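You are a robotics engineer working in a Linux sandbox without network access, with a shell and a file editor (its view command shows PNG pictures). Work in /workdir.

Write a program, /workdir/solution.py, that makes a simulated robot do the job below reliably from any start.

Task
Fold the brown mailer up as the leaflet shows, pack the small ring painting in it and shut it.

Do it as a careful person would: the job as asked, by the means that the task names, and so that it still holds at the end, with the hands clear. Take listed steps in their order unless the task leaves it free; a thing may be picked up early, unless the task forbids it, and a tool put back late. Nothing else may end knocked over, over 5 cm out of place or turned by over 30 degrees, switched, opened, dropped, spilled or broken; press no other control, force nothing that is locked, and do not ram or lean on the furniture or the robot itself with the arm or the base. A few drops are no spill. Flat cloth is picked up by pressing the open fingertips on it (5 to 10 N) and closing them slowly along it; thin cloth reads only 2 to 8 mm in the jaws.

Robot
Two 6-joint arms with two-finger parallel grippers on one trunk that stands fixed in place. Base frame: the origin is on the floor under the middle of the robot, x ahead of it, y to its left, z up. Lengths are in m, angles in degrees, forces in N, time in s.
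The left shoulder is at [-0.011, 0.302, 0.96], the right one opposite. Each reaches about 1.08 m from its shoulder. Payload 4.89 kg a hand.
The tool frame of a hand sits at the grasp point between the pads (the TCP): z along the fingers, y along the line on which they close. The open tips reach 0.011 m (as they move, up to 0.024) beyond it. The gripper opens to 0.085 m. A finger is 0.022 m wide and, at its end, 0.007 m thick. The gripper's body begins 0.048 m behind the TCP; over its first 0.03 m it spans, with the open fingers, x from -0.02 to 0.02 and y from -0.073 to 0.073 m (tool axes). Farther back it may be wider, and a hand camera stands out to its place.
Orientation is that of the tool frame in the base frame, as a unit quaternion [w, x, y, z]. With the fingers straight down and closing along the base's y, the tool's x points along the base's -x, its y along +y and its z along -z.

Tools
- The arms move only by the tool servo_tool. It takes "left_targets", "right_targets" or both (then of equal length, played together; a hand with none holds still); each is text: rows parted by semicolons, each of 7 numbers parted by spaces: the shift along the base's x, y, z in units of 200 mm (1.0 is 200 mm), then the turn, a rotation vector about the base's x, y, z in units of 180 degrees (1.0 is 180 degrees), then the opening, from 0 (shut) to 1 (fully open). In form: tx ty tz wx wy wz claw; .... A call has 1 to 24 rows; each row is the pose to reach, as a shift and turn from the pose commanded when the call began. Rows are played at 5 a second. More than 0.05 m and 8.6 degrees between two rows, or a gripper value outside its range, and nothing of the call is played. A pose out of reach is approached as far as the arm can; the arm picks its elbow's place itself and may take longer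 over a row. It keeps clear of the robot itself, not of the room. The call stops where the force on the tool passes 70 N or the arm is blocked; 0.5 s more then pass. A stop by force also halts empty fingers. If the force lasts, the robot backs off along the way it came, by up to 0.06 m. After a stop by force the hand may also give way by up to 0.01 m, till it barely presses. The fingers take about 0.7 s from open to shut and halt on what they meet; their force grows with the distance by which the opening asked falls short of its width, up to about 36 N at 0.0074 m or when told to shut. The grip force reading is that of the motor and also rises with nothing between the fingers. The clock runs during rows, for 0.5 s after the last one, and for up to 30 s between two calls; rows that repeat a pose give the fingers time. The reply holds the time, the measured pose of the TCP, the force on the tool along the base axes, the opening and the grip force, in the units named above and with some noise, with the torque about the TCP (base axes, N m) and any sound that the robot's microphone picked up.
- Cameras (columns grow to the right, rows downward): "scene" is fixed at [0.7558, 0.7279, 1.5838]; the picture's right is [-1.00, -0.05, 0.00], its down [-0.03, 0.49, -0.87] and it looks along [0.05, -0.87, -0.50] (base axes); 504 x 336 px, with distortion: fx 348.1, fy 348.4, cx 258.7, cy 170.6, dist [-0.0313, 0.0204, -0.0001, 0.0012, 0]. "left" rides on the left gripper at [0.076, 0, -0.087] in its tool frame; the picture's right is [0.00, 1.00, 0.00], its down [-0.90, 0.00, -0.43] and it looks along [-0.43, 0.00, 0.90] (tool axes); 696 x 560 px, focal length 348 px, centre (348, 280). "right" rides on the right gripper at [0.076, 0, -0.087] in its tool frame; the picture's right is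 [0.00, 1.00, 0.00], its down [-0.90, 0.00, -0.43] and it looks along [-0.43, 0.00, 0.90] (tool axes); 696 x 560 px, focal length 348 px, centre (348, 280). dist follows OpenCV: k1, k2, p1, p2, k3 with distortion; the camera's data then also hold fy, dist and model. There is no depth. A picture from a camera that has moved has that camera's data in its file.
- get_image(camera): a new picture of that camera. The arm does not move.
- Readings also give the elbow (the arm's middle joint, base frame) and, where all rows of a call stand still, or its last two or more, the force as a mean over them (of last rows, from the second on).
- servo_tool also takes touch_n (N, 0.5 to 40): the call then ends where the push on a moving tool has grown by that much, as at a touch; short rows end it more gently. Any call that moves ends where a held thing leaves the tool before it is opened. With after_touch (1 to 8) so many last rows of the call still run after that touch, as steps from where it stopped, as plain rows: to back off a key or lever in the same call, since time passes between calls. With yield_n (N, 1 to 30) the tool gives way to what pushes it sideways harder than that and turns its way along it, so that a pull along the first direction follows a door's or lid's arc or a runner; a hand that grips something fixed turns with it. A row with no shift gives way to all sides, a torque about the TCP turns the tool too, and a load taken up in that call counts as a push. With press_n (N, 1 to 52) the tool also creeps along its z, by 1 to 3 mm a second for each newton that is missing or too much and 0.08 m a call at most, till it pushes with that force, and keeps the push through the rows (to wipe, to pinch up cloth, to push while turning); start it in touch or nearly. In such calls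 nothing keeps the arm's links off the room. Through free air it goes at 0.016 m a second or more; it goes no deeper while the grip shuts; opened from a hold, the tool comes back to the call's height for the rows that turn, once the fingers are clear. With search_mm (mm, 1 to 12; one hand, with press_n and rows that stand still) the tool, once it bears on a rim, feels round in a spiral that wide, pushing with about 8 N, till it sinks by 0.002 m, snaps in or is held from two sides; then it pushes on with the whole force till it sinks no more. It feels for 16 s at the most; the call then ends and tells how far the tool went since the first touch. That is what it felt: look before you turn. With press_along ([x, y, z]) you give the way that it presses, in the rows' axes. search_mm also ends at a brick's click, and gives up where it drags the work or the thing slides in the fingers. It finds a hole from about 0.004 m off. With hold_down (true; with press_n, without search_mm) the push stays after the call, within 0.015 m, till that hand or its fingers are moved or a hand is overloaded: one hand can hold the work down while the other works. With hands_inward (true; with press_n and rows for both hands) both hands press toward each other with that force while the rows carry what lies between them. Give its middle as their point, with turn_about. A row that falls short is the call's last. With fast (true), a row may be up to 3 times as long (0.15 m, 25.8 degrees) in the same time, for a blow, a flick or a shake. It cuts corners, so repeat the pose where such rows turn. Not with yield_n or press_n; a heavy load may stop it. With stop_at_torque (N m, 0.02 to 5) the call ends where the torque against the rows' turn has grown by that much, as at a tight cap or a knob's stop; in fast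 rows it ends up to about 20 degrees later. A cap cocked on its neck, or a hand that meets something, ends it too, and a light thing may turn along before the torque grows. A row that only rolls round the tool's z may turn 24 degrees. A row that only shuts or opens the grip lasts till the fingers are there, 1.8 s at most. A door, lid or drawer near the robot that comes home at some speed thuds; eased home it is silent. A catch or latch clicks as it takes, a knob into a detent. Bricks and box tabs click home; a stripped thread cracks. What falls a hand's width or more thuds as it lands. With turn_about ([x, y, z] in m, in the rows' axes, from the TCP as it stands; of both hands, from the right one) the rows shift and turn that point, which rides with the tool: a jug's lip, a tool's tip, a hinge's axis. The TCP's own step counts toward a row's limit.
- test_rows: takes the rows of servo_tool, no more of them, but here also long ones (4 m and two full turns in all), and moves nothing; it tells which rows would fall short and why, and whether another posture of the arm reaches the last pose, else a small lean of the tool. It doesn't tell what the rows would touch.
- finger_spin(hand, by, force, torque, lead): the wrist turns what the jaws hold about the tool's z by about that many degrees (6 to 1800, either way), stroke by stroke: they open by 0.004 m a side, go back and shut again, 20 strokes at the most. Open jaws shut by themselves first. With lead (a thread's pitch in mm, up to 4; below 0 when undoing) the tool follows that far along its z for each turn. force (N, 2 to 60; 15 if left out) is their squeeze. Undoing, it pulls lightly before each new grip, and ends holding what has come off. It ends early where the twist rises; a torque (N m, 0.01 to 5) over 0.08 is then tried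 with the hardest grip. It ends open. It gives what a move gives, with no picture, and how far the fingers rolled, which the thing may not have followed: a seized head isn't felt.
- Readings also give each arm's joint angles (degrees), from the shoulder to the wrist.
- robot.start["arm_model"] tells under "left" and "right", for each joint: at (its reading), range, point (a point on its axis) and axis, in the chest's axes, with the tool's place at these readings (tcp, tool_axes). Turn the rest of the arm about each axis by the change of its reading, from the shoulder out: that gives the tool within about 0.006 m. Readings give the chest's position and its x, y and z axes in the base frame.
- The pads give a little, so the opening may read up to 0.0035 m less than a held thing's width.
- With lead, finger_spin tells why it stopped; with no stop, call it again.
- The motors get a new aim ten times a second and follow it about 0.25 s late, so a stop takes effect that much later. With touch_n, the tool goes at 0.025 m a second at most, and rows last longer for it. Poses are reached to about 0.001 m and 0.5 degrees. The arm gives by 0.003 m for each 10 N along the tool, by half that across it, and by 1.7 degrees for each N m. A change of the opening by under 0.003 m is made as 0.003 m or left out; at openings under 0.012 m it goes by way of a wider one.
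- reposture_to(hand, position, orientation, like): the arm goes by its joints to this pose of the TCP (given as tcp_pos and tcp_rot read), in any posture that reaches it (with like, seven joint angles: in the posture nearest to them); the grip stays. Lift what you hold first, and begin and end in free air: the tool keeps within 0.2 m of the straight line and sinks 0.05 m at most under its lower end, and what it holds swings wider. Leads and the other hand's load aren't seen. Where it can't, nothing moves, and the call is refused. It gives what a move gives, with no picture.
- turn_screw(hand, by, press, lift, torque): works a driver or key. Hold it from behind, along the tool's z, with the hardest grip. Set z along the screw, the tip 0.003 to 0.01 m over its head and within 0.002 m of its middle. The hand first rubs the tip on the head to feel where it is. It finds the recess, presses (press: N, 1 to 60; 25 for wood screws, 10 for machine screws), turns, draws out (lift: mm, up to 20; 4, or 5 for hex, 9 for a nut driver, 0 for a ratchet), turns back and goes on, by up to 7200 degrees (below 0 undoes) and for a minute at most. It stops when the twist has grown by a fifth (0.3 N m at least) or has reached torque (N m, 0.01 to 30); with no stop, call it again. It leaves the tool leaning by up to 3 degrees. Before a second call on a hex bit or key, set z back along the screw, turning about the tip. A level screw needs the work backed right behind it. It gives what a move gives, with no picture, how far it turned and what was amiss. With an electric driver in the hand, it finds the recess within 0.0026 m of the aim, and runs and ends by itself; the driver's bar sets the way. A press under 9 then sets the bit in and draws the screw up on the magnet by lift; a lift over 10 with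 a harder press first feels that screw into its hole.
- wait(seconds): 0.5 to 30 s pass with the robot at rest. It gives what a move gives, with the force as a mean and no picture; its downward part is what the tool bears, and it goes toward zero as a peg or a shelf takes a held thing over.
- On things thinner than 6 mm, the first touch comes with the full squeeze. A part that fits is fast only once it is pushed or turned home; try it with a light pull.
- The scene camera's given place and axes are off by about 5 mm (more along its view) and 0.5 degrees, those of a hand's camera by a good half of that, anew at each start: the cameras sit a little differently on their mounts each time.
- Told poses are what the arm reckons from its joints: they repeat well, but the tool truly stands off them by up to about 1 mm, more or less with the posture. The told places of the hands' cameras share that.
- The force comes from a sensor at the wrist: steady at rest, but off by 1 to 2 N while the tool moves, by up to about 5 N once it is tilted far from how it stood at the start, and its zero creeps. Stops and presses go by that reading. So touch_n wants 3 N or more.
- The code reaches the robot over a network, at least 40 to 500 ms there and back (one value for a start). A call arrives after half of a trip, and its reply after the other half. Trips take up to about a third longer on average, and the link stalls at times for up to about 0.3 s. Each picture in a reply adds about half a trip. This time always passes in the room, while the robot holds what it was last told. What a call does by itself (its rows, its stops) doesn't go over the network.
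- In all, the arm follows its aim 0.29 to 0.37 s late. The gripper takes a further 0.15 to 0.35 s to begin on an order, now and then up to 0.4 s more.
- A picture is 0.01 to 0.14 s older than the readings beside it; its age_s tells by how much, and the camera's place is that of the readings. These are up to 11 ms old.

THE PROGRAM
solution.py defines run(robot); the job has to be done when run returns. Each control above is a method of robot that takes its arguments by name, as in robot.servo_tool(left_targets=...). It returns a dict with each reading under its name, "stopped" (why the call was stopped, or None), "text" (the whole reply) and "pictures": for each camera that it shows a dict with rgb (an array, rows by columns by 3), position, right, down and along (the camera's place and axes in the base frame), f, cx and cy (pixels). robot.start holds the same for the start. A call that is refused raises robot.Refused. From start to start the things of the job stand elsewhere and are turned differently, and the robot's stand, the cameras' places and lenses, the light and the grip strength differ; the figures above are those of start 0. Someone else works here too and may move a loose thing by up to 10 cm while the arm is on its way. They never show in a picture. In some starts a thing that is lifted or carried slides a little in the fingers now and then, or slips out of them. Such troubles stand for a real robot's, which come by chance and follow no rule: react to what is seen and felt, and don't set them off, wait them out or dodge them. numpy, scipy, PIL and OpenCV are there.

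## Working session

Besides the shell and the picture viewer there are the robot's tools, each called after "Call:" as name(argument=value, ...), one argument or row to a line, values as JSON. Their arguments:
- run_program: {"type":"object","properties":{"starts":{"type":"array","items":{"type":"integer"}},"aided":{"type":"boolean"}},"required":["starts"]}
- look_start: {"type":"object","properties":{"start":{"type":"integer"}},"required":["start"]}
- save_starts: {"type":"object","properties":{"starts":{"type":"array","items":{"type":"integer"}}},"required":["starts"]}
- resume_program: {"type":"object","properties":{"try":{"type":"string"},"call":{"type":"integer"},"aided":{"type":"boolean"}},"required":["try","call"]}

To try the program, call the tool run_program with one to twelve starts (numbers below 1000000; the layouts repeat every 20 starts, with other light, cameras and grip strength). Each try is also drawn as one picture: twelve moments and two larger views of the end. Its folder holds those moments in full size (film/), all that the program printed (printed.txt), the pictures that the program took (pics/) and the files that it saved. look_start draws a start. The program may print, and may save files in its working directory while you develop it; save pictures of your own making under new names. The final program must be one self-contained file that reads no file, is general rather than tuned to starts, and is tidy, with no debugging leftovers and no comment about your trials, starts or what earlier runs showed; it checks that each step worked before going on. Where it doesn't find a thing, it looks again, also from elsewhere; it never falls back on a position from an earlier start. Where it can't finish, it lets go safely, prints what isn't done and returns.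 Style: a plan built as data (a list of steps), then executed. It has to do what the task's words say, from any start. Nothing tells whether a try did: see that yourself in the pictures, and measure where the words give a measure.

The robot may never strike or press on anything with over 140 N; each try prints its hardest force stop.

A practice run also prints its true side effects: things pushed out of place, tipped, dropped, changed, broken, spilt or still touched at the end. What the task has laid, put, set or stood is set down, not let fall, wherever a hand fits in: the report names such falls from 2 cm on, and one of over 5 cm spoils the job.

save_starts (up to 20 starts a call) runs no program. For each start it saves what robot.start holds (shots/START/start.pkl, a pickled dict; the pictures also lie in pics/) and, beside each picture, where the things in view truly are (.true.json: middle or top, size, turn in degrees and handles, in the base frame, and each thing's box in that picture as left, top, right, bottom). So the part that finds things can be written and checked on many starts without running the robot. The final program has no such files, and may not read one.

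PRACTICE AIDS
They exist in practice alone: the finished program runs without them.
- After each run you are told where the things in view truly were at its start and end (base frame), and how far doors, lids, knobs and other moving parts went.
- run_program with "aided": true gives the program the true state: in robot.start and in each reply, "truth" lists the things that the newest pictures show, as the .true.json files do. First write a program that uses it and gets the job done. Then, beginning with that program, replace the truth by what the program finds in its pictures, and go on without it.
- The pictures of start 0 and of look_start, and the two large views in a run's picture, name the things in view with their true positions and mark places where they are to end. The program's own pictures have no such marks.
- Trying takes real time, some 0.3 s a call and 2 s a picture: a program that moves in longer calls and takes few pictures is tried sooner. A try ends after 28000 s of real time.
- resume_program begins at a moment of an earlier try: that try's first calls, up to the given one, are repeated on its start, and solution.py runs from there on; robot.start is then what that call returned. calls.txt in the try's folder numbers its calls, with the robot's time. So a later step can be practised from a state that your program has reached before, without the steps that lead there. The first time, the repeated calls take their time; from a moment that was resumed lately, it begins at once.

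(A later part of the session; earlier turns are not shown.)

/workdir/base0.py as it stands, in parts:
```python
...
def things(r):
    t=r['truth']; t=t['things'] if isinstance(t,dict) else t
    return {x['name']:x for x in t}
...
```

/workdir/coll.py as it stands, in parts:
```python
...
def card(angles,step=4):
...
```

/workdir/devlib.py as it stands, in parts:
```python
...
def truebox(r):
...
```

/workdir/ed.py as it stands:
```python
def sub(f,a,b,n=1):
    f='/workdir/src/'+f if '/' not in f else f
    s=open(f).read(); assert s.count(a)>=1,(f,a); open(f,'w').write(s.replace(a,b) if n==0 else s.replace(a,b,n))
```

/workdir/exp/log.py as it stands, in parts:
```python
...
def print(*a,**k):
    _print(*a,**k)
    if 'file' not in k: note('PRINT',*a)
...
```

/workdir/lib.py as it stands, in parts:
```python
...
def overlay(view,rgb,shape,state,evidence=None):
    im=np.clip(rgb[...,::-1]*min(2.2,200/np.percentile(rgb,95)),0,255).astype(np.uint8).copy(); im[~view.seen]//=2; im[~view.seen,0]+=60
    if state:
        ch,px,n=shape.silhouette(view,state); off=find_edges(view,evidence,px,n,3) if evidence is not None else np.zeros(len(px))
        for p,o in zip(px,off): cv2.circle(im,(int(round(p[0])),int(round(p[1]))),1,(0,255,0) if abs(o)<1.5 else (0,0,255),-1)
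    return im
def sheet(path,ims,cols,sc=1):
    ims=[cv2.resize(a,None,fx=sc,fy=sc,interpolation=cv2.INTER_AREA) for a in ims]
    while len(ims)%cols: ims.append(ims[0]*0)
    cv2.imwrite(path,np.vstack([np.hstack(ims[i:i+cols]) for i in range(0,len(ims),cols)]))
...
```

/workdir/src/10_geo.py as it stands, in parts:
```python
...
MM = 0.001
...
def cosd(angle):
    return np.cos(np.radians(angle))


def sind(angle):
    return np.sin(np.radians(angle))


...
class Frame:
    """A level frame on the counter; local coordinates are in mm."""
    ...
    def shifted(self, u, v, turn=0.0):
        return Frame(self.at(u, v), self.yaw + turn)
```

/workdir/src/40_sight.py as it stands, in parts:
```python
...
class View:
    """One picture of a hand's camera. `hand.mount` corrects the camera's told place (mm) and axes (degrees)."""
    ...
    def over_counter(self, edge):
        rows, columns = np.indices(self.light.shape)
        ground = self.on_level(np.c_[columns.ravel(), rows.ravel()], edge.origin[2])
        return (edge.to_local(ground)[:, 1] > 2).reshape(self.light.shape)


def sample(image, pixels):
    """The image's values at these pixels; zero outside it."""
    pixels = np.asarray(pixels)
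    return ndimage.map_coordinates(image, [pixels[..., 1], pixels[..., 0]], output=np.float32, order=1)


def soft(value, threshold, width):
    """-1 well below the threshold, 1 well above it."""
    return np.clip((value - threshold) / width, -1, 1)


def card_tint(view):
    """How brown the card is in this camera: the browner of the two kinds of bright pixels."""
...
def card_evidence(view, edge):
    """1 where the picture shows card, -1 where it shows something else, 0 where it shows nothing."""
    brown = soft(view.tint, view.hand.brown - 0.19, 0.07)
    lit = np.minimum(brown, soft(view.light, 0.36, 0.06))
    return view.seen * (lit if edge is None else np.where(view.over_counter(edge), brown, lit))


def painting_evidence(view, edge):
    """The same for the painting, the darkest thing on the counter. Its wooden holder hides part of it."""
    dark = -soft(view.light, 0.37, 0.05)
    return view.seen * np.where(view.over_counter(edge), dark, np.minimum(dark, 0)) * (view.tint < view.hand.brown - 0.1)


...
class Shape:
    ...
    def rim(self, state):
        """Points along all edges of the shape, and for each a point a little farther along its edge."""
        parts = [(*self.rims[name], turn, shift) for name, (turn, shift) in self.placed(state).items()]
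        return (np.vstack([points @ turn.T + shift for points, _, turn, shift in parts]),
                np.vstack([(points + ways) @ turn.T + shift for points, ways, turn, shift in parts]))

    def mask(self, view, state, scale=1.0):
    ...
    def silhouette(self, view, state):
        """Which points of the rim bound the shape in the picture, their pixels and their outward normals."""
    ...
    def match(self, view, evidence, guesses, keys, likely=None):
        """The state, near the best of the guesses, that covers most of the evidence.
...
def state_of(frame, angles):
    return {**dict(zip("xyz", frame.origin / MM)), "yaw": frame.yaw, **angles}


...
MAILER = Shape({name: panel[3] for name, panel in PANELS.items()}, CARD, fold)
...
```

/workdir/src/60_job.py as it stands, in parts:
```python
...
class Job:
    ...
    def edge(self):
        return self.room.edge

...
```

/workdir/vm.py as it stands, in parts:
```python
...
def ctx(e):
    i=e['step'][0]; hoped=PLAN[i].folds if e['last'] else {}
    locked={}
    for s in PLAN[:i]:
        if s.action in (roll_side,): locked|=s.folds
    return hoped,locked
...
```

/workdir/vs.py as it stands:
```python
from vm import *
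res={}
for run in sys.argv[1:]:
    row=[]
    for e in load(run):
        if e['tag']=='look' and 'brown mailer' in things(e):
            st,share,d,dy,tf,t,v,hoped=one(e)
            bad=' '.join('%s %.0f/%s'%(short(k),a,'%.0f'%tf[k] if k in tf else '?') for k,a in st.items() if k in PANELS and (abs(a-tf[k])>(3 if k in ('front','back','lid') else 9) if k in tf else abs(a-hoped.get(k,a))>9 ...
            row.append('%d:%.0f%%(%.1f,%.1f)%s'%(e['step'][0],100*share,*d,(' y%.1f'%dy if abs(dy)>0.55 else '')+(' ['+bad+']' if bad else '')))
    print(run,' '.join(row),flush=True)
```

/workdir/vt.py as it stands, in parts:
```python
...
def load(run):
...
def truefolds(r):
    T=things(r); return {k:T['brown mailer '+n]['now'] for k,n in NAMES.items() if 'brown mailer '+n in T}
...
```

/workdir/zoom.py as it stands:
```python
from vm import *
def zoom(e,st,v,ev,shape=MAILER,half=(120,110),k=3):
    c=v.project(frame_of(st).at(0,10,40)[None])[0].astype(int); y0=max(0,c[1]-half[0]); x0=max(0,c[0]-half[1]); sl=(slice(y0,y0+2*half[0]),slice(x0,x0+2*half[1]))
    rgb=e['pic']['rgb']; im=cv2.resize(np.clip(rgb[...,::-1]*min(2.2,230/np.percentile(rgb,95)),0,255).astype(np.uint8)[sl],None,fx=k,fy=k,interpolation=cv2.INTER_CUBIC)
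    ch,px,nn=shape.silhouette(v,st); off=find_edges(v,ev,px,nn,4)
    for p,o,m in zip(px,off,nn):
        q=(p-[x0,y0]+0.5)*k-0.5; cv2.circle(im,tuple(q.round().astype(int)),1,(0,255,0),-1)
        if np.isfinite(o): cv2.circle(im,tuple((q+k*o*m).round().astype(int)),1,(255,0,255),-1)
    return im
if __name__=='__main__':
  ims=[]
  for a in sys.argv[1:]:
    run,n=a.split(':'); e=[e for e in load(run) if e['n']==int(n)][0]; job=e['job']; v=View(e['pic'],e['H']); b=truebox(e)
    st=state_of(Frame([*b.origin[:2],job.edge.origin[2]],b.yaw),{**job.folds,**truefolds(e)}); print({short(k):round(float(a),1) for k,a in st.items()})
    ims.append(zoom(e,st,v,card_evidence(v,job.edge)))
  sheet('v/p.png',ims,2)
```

View /workdir/v/p.png

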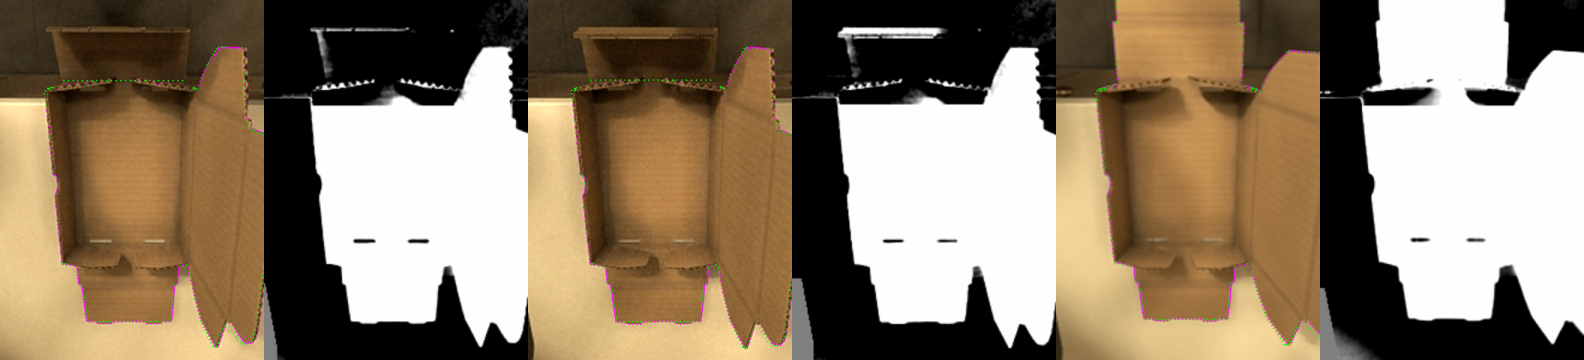

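```bash
cd /workdir && cat > t.py <<'EOF'
from zoom import *
import matplotlib
EOF
cat > t.py <<'EOF'
from zoom import *
ims=[]
for run,n in (('085_start12',24),('085_start8',13),('085_start0',13),('085_start4',17),('085_start11',13),('085_start13',13),('081_start10',20),('085_start8',35)):
    es=load(run); e=[e for e in es if e['tag']=='look' and e['n']>=n][0]; job=e['job']; v=View(e['pic'],e['H'])
    t=cv2.GaussianBlur(v.tint,(0,0),1.2)-job.right.brown
    im=cv2.applyColorMap(np.clip((t+0.5)/0.8*255,0,255).astype(np.uint8),cv2.COLORMAP_JET)[:300,150:550]; ims.append(im)
    b=truebox(e); st=state_of(Frame([*b.origin[:2],job.edge.origin[2]],b.yaw),{**job.folds,**truefolds(e)}); m=MAILER.mask(v,st); oc=v.over_counter(job.edge)
    inn=cv2.erode(m,np.ones((5,5)))>0; out=(cv2.dilate(m,np.ones((9,9)))==0)&~oc&v.seen; out[:, :150]=0; out[:,550:]=0
    band=cv2.dilate(oc.astype(np.uint8),np.ones((41,1)))>0
    f=lambda s:np.percentile(t[s],[5,50,95]).round(2)
    print(run,'brown %.2f'%job.right.brown,'dark card',f(inn&(v.light<0.36)),'floor',f(out&~band),'cabinet',f(out&band&(v.light<0.5)), 'floor light',np.percentile(v.light[out&~band],[5,50,95]).round(2))
sheet('v/p.png',ims,4,0.8)
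EOF
./py t.py
```

```text
085_start12 brown 0.84 dark card [0.05 0.27 0.68] floor [-0.37 -0.23  0.  ] cabinet [-0.19 -0.02  0.15] floor light [0.16 0.25 0.36]
085_start8 brown 0.82 dark card [0.07 0.18 0.29] floor [-0.38 -0.21  0.03] cabinet [-0.15  0.01  0.25] floor light [0.15 0.23 0.31]
085_start0 brown 0.87 dark card [0.1  0.24 0.35] floor [-0.35 -0.17  0.09] cabinet [-0.18  0.03  0.21] floor light [0.14 0.21 0.31]
085_start4 brown 0.88 dark card [0.04 0.18 0.24] floor [-0.37 -0.19  0.1 ] cabinet [-0.16 -0.01  0.26] floor light [0.1  0.22 0.33]
085_start11 brown 0.78 dark card [0.06 0.17 0.25] floor [-0.35 -0.22 -0.01] cabinet [-0.22 -0.    0.09] floor light [0.16 0.25 0.37]
085_start13 brown 0.78 dark card [0.08 0.19 0.29] floor [-0.38 -0.22 -0.01] cabinet [-0.19 -0.02  0.09] floor light [0.16 0.24 0.33]
081_start10 brown 0.82 dark card [0.04 0.3  0.63] floor [-0.38 -0.23  0.01] cabinet [-0.2   0.    0.16] floor light [0.17 0.28 0.38]
085_start8 brown 0.82 dark card [-0.65  0.    0.3 ] floor [-0.39 -0.23 -0.05] cabinet [-0.14 -0.01  0.12] floor light [0.16 0.23 0.33]
```

View /workdir/v/p.png

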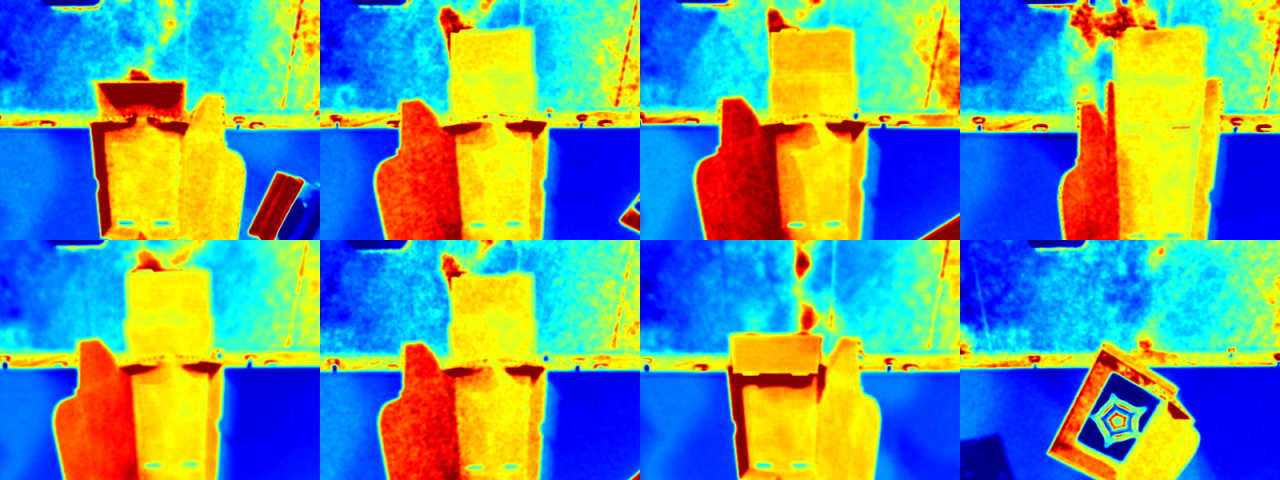

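```bash
cd /workdir && cat > e_.py <<'EOF'
from ed import sub
sub('src/40_sight.py','''    """1 where the picture shows card, -1 where it shows something else, 0 where it shows nothing."""
    brown = soft(view.tint, view.hand.brown - 0.19, 0.07)
    lit = np.minimum(brown, soft(view.light, 0.36, 0.06))
    return view.seen * (lit if edge is None else np.where(view.over_counter(edge), brown, lit))
''','''    """1 where the picture shows card, -1 where it shows something else, 0 where it shows nothing.

    The floor is brownish too, but darker than lit card and less brown than shaded card.
    """
    brown = soft(view.tint, view.hand.brown - 0.19, 0.07)
    lit = np.minimum(brown, soft(view.light, 0.36, 0.06))
    if edge is None:
        return view.seen * lit
    shaded = np.minimum(soft(view.tint, view.hand.brown + 0.11, 0.06), soft(view.light, 0.16, 0.03))
    return view.seen * np.where(view.over_counter(edge), brown, np.maximum(lit, shaded))
''')
EOF
./py e_.py; sed -i "s/hoped=PLAN\[i\].folds if e\['last'\] else {}/hoped=PLAN[i].folds if e['last'] or (e['run']=='085_start12' and i==6) else {}/" vm.py; (./py vs.py 085_start8 085_start13 085_start11 084_start10) > /tmp/a.txt & (./py vs.py 085_start0 085_start4 085_start12 081_start10) >/tmp/b.txt; wait; cat /tmp/a.txt /tmp/b.txt
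```

```text
085_start8 1:90%(0.8,1.3) 2:91%(1.1,0.9) 2:94%(1.0,0.7) 3:87%(1.0,0.8) 4:88%(1.3,0.7) 5:92%(-0.8,-0.9) 5:83%(-0.6,-0.8) 6:94%(-1.1,-1.0) 7:91%(0.8,0.5) 7:92%(0.7,0.7) 8:77%(-0.2,-2.0) 8:69%(-0.1,0.8) 9:89%(0.1,-2.8) 10:91%(-0.0,-1.3) 11:83%(0.1,-1.6) y0.8 12:89%(-0.2,-2.0) y0.6 13:78%(0.2,-3.4)
085_start13 1:82%(-0.6,-0.4) 2:89%(-0.8,0.2) 2:91%(-0.9,0.6) 3:91%(-1.0,0.3) 4:84%(-1.1,0.2) 5:81%(1.2,0.1) 5:83%(1.0,-0.1) 6:92%(1.6,-0.1) 7:86%(-1.1,0.4) 7:85%(-1.2,-0.4) 8:74%(2.2,-0.4) 8:88%(1.8,-0.9)
085_start11 1:93%(1.9,0.5) 2:91%(1.4,1.6) 2:91%(1.5,1.1) 3:83%(1.3,1.5) 4:84%(1.2,1.4) 5:91%(-1.3,-1.4) 5:86%(-1.3,-1.7) 6:94%(-1.0,-1.3) 7:87%(1.0,1.2) 7:95%(0.7,0.7) 8:72%(0.0,-1.8) 8:85%(0.1,-1.3)
084_start10 6:94%(-0.3,1.0) 7:91%(0.6,-1.1) 7:97%(0.4,-1.5) 8:92%(-0.5,1.2) 8:66%(-0.2,2.2) 9:93%(-0.6,0.9) 10:93%(-0.7,1.4) 11:93%(-0.9,1.8) 12:95%(-0.9,2.0) 13:83%(-0.3,0.2)
085_start0 1:80%(0.3,-0.1) 2:89%(0.4,0.0) 2:93%(0.3,-0.3) 3:88%(0.1,-0.5) 4:87%(0.0,-0.3) 5:88%(0.1,-0.0) 5:82%(-0.3,0.0) 6:86%(-0.1,0.5) 7:81%(0.0,-0.8) 7:91%(-0.4,-0.8) 8:78%(0.8,0.2) 8:70%(0.4,5.3) 9:87%(0.3,-0.9) 10:84%(0.3,-0.2) y0.6 11:86%(0.9,-1.3) y0.8 12:88%(0.4,-0.4) y0.8 13:76%(0.6,-1.4)
085_start4 1:90%(0.7,-0.8) 2:93%(0.5,0.3) 2:95%(0.4,0.3) 2:92%(-0.0,0.2) 2:92%(-0.5,0.4) 2:90%(-0.4,0.9) 3:81%(-0.5,0.2) 4:84%(-1.0,0.2) 5:90%(0.7,-0.2) 5:86%(0.6,-0.6) 6:95%(0.4,-1.0) 7:74%(-0.5,-0.4) 7:94%(-1.0,-0.0) 8:76%(1.4,-0.6) 8:72%(1.0,1.8) 9:90%(1.5,-1.2) 10:83%(1.4,-0.7) y0.7 11:86%(1.3,-2.3) y0.9 12:89%(1.5,-2.2) 13:94%(1.3,-1.8)
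085_start12 1:89%(0.9,0.7) 2:92%(-0.6,1.4) 2:86%(-1.3,1.0) 2:90%(-1.2,1.3) 3:86%(-1.4,0.8) 4:86%(-1.3,0.8) 5:88%(1.2,-0.8) 5:86%(1.1,-1.0) 6:84%(1.6,-0.8) 6:84%(1.8,-1.3) [outer- 90/28 top- 103/60 inner- 96/8] 6:77%(1.5,-0.9) [top- 88/49 inner- 88/12]
081_start10 2:93%(1.0,-0.9) 2:92%(0.7,-1.0) 3:85%(0.6,-1.1) 4:88%(1.1,-1.0) 5:91%(-0.7,0.9) 5:89%(-0.6,1.0) 6:90%(0.1,-0.2) [top- 91/31 inner- 92/68 be- 92/80]
```

```bash
cd /workdir && cat > t.py <<'EOF'
from vt import *
es=load('085_start8'); ims=[]
for e in es:
    if e['tag']=='confirm':
        job=e['job']; v=View(e['pic'],e['H']); st=state_of(job.box,job.folds)
        if e['H'].brown is None: e['H'].brown=card_tint(v)
        im=overlay(v,e['pic']['rgb'],MAILER,st,card_evidence(v,job.edge)); cv2.putText(im,'%d s%d %s b%.2f'%(e['n'],e['step'][0],e['hand'][0],e['H'].brown),(5,35),0,1.3,(255,255,0),3); ims.append(im)
print(len(ims)); sheet('v/p.png',ims,5,0.44)
EOF
./py t.py
```

```text
18
```

View /workdir/v/p.png

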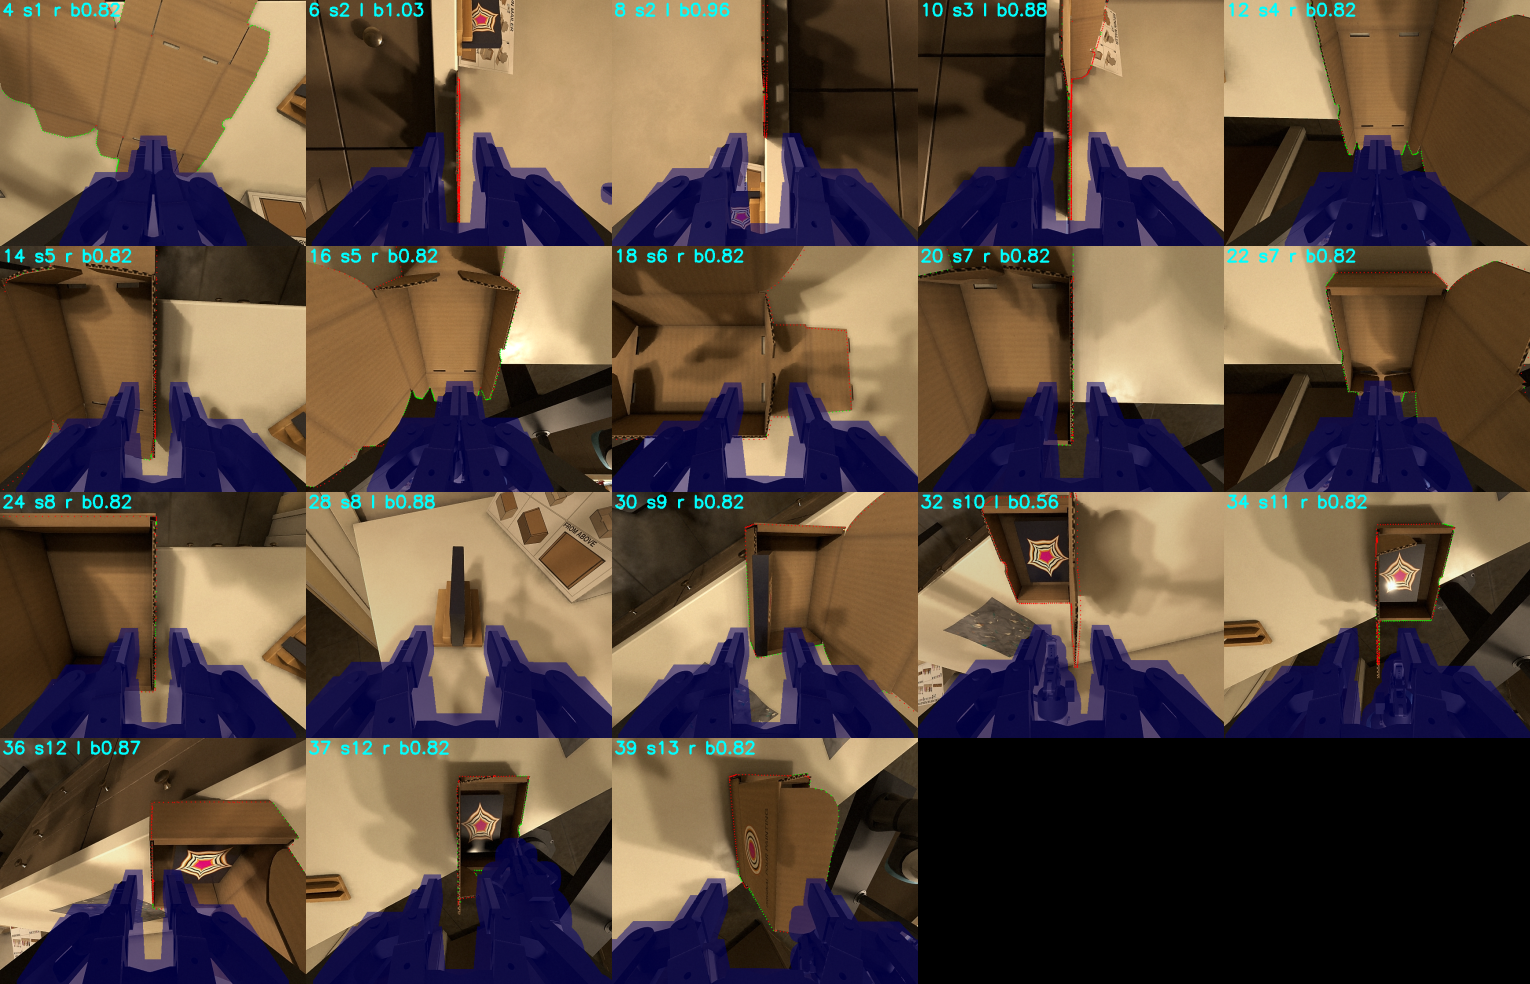

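```bash
cd /workdir && cat > vc.py <<'EOF'
from vt import *
rng=np.random.default_rng(0)
def shift_seen(v,ev,st):
    s=MAILER.match(v,ev,[st],("x","y","yaw"))
    m0,m1=MAILER.mask(v,st),MAILER.mask(v,s)
    gain=((m1.astype(float)-m0)*ev).sum()/max(1,(m0*v.seen).sum())
    return np.hypot(s['x']-st['x'],s['y']-st['y'])+abs(s['yaw']-st['yaw']),gain
for run in sys.argv[1:]:
    row=[]
    for e in load(run):
        if e['tag']=='confirm' and e['hand']=='right' and not (e['step'][0]==8 and 'brown mailer' not in things(e)):
            job=e['job']; v=View(e['pic'],e['H']); ev=card_evidence(v,job.edge); st=state_of(job.box,job.folds)
            d,g=shift_seen(v,ev,st); ms=[shift_seen(v,ev,state_of(job.box.shifted(20*cosd(a),20*sind(a)),job.folds)) for a in (0,90,180,270)]
            row.append('%d: %.0f %.0f%% (%.0f %.0f%%)'%(e['step'][0],d,100*g,min(m[0] for m in ms),100*min(m[1] for m in ms)))
    print(run,' | '.join(row),flush=True)
EOF
(./py vc.py 085_start8 085_start13 085_start11 ) > /tmp/a.txt & (./py vc.py 085_start0 085_start4 084_start10) >/tmp/b.txt; wait; cat /tmp/a.txt /tmp/b.txt
```

```text
085_start8 1: 3 -0% (17 6%) | 4: 3 -1% (4 -0%) | 5: 2 0% (18 5%) | 5: 3 0% (8 1%) | 6: 2 1% (16 5%) | 7: 2 -0% (21 2%) | 7: 31 -0% (13 2%) | 8: 2 2% (7 1%) | 9: 3 -0% (20 3%) | 11: 30 12% (8 6%) | 12: 21 8% (8 5%) | 13: 9 0% (17 11%)
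085_start13 1: 0 -0% (20 7%) | 4: 3 -1% (14 -0%) | 5: 21 2% (17 3%) | 5: 4 0% (0 -0%) | 6: 0 -0% (19 4%) | 7: 2 0% (9 1%) | 7: 10 -1% (17 2%) | 8: 1 -1% (11 2%)
085_start11 1: 0 0% (21 7%) | 4: 1 -0% (12 -0%) | 5: 11 2% (19 5%) | 5: 24 1% (3 -0%) | 6: 0 0% (18 5%) | 7: 2 2% (18 3%) | 7: 24 -2% (21 -0%) | 8: 2 2% (4 2%)
085_start0 1: 3 -0% (19 5%) | 4: 2 -1% (6 -0%) | 5: 16 1% (15 3%) | 5: 3 0% (10 1%) | 6: 4 0% (16 4%) | 7: 2 0% (8 3%) | 7: 31 1% (13 2%) | 8: 26 2% (9 2%) | 8: 38 0% (30 0%) | 9: 3 -0% (9 0%) | 11: 35 15% (8 8%) | 12: 26 13% (10 11%) | 13: 6 0% (19 12%)
085_start4 1: 0 0% (17 7%) | 4: 3 -1% (6 -0%) | 5: 8 1% (15 3%) | 5: 4 0% (3 -0%) | 6: 0 0% (14 4%) | 7: 29 0% (5 2%) | 7: 8 -1% (16 2%) | 8: 4 -1% (7 2%) | 8: 51 0% (49 0%) | 9: 0 0% (13 0%) | 11: 30 17% (9 6%) | 12: 23 9% (8 7%) | 13: 23 2% (19 12%)
084_start10 6: 2 0% (14 4%) | 7: 2 -0% (12 -0%) | 7: 24 -2% (22 -1%) | 8: 2 1% (12 4%) | 8: 58 0% (56 0%) | 9: 4 0% (10 0%) | 11: 30 0% (10 -1%) | 12: 22 2% (6 3%) | 13: 7 -0% (18 11%)
```

```bash
cd /workdir && cat > vc.py <<'EOF'
from vt import *
def agree(v,ev,st,tol=6):
    ch,px,n=MAILER.silhouette(v,st); P=MAILER.rim(st)[0][ch]
    w=(tol*MM*v.focal/np.maximum((P-v.told_place)@v.told_axes[:,2],0.05))[:,None]*n
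    a,b=sample(ev,px-w),sample(ev,px+w); ok=(a!=0)&(b!=0)
    return ((a-b)[ok]>1).mean() if ok.sum()>15 else np.nan
for run in sys.argv[1:]:
    row=[]
    for e in load(run):
        if e['tag']=='confirm' and e['hand']=='right' and not (e['step'][0]==8 and 'brown mailer' not in things(e)):
            job=e['job']; v=View(e['pic'],e['H']); ev=card_evidence(v,job.edge); st=state_of(job.box,job.folds)
            ms=[[agree(v,ev,state_of(job.box.shifted(d*cosd(a),d*sind(a)),job.folds)) for a in range(10,360,45)] for d in (20,50)]
            row.append('%d: %.0f (%.0f %.0f, %.0f)'%(e['step'][0],100*agree(v,ev,st),100*np.nanmedian(ms[0]),100*np.nanmax(ms[0]),100*np.nanmax(ms[1])))
    print(run,' | '.join(row),flush=True)
EOF
(./py vc.py 085_start8 085_start13 085_start11 ) > /tmp/a.txt 2>/dev/null & (./py vc.py 085_start0 085_start4 084_start10) >/tmp/b.txt 2>/dev/null; wait; cat /tmp/a.txt /tmp/b.txt
```

```text
085_start8 1: 99 (10 41, 10) | 4: 96 (6 61, 18) | 5: 41 (11 54, 28) | 5: 82 (12 33, 14) | 6: 81 (9 33, 12) | 7: 72 (3 70, 10) | 7: 74 (7 43, 26) | 8: 78 (9 42, 34) | 9: 81 (13 39, 32) | 11: 29 (13 28, 45) | 12: 50 (11 47, 18) | 13: 59 (13 49, 28)
085_start13 1: 98 (10 43, 12) | 4: 94 (6 56, 16) | 5: 47 (14 58, 31) | 5: 76 (10 40, 14) | 6: 82 (12 34, 15) | 7: 73 (2 68, 10) | 7: 78 (7 43, 22) | 8: 79 (18 48, 33)
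085_start11 1: 100 (13 34, 7) | 4: 95 (4 55, 15) | 5: 36 (12 46, 27) | 5: 58 (9 34, 11) | 6: 82 (11 34, 14) | 7: 98 (16 81, 37) | 7: 77 (7 38, 23) | 8: 68 (17 67, 29)
085_start0 1: 99 (10 42, 11) | 4: 98 (5 60, 21) | 5: 36 (13 50, 30) | 5: 81 (12 34, 11) | 6: 80 (11 35, 17) | 7: 90 (21 88, 49) | 7: 76 (8 39, 22) | 8: 71 (17 82, 34) | 8: nan (nan nan, nan) | 9: 91 (18 37, 39) | 11: 34 (11 30, 28) | 12: 36 (10 44, 23) | 13: 59 (15 48, 23)
085_start4 1: 100 (14 39, 11) | 4: 95 (5 71, 23) | 5: 31 (13 56, 32) | 5: 52 (10 34, 15) | 6: 83 (11 34, 15) | 7: 91 (26 75, 49) | 7: 75 (7 41, 22) | 8: 68 (18 41, 33) | 8: nan (nan nan, nan) | 9: 88 (12 41, 32) | 11: 38 (10 28, 47) | 12: 52 (7 46, 20) | 13: 58 (14 44, 28)
084_start10 6: 83 (11 35, 16) | 7: 73 (5 70, 12) | 7: 76 (9 42, 25) | 8: 72 (23 58, 35) | 8: nan (nan nan, nan) | 9: 87 (21 37, 36) | 11: 87 (6 52, 26) | 12: 81 (4 63, 9) | 13: 78 (7 65, 22)
```

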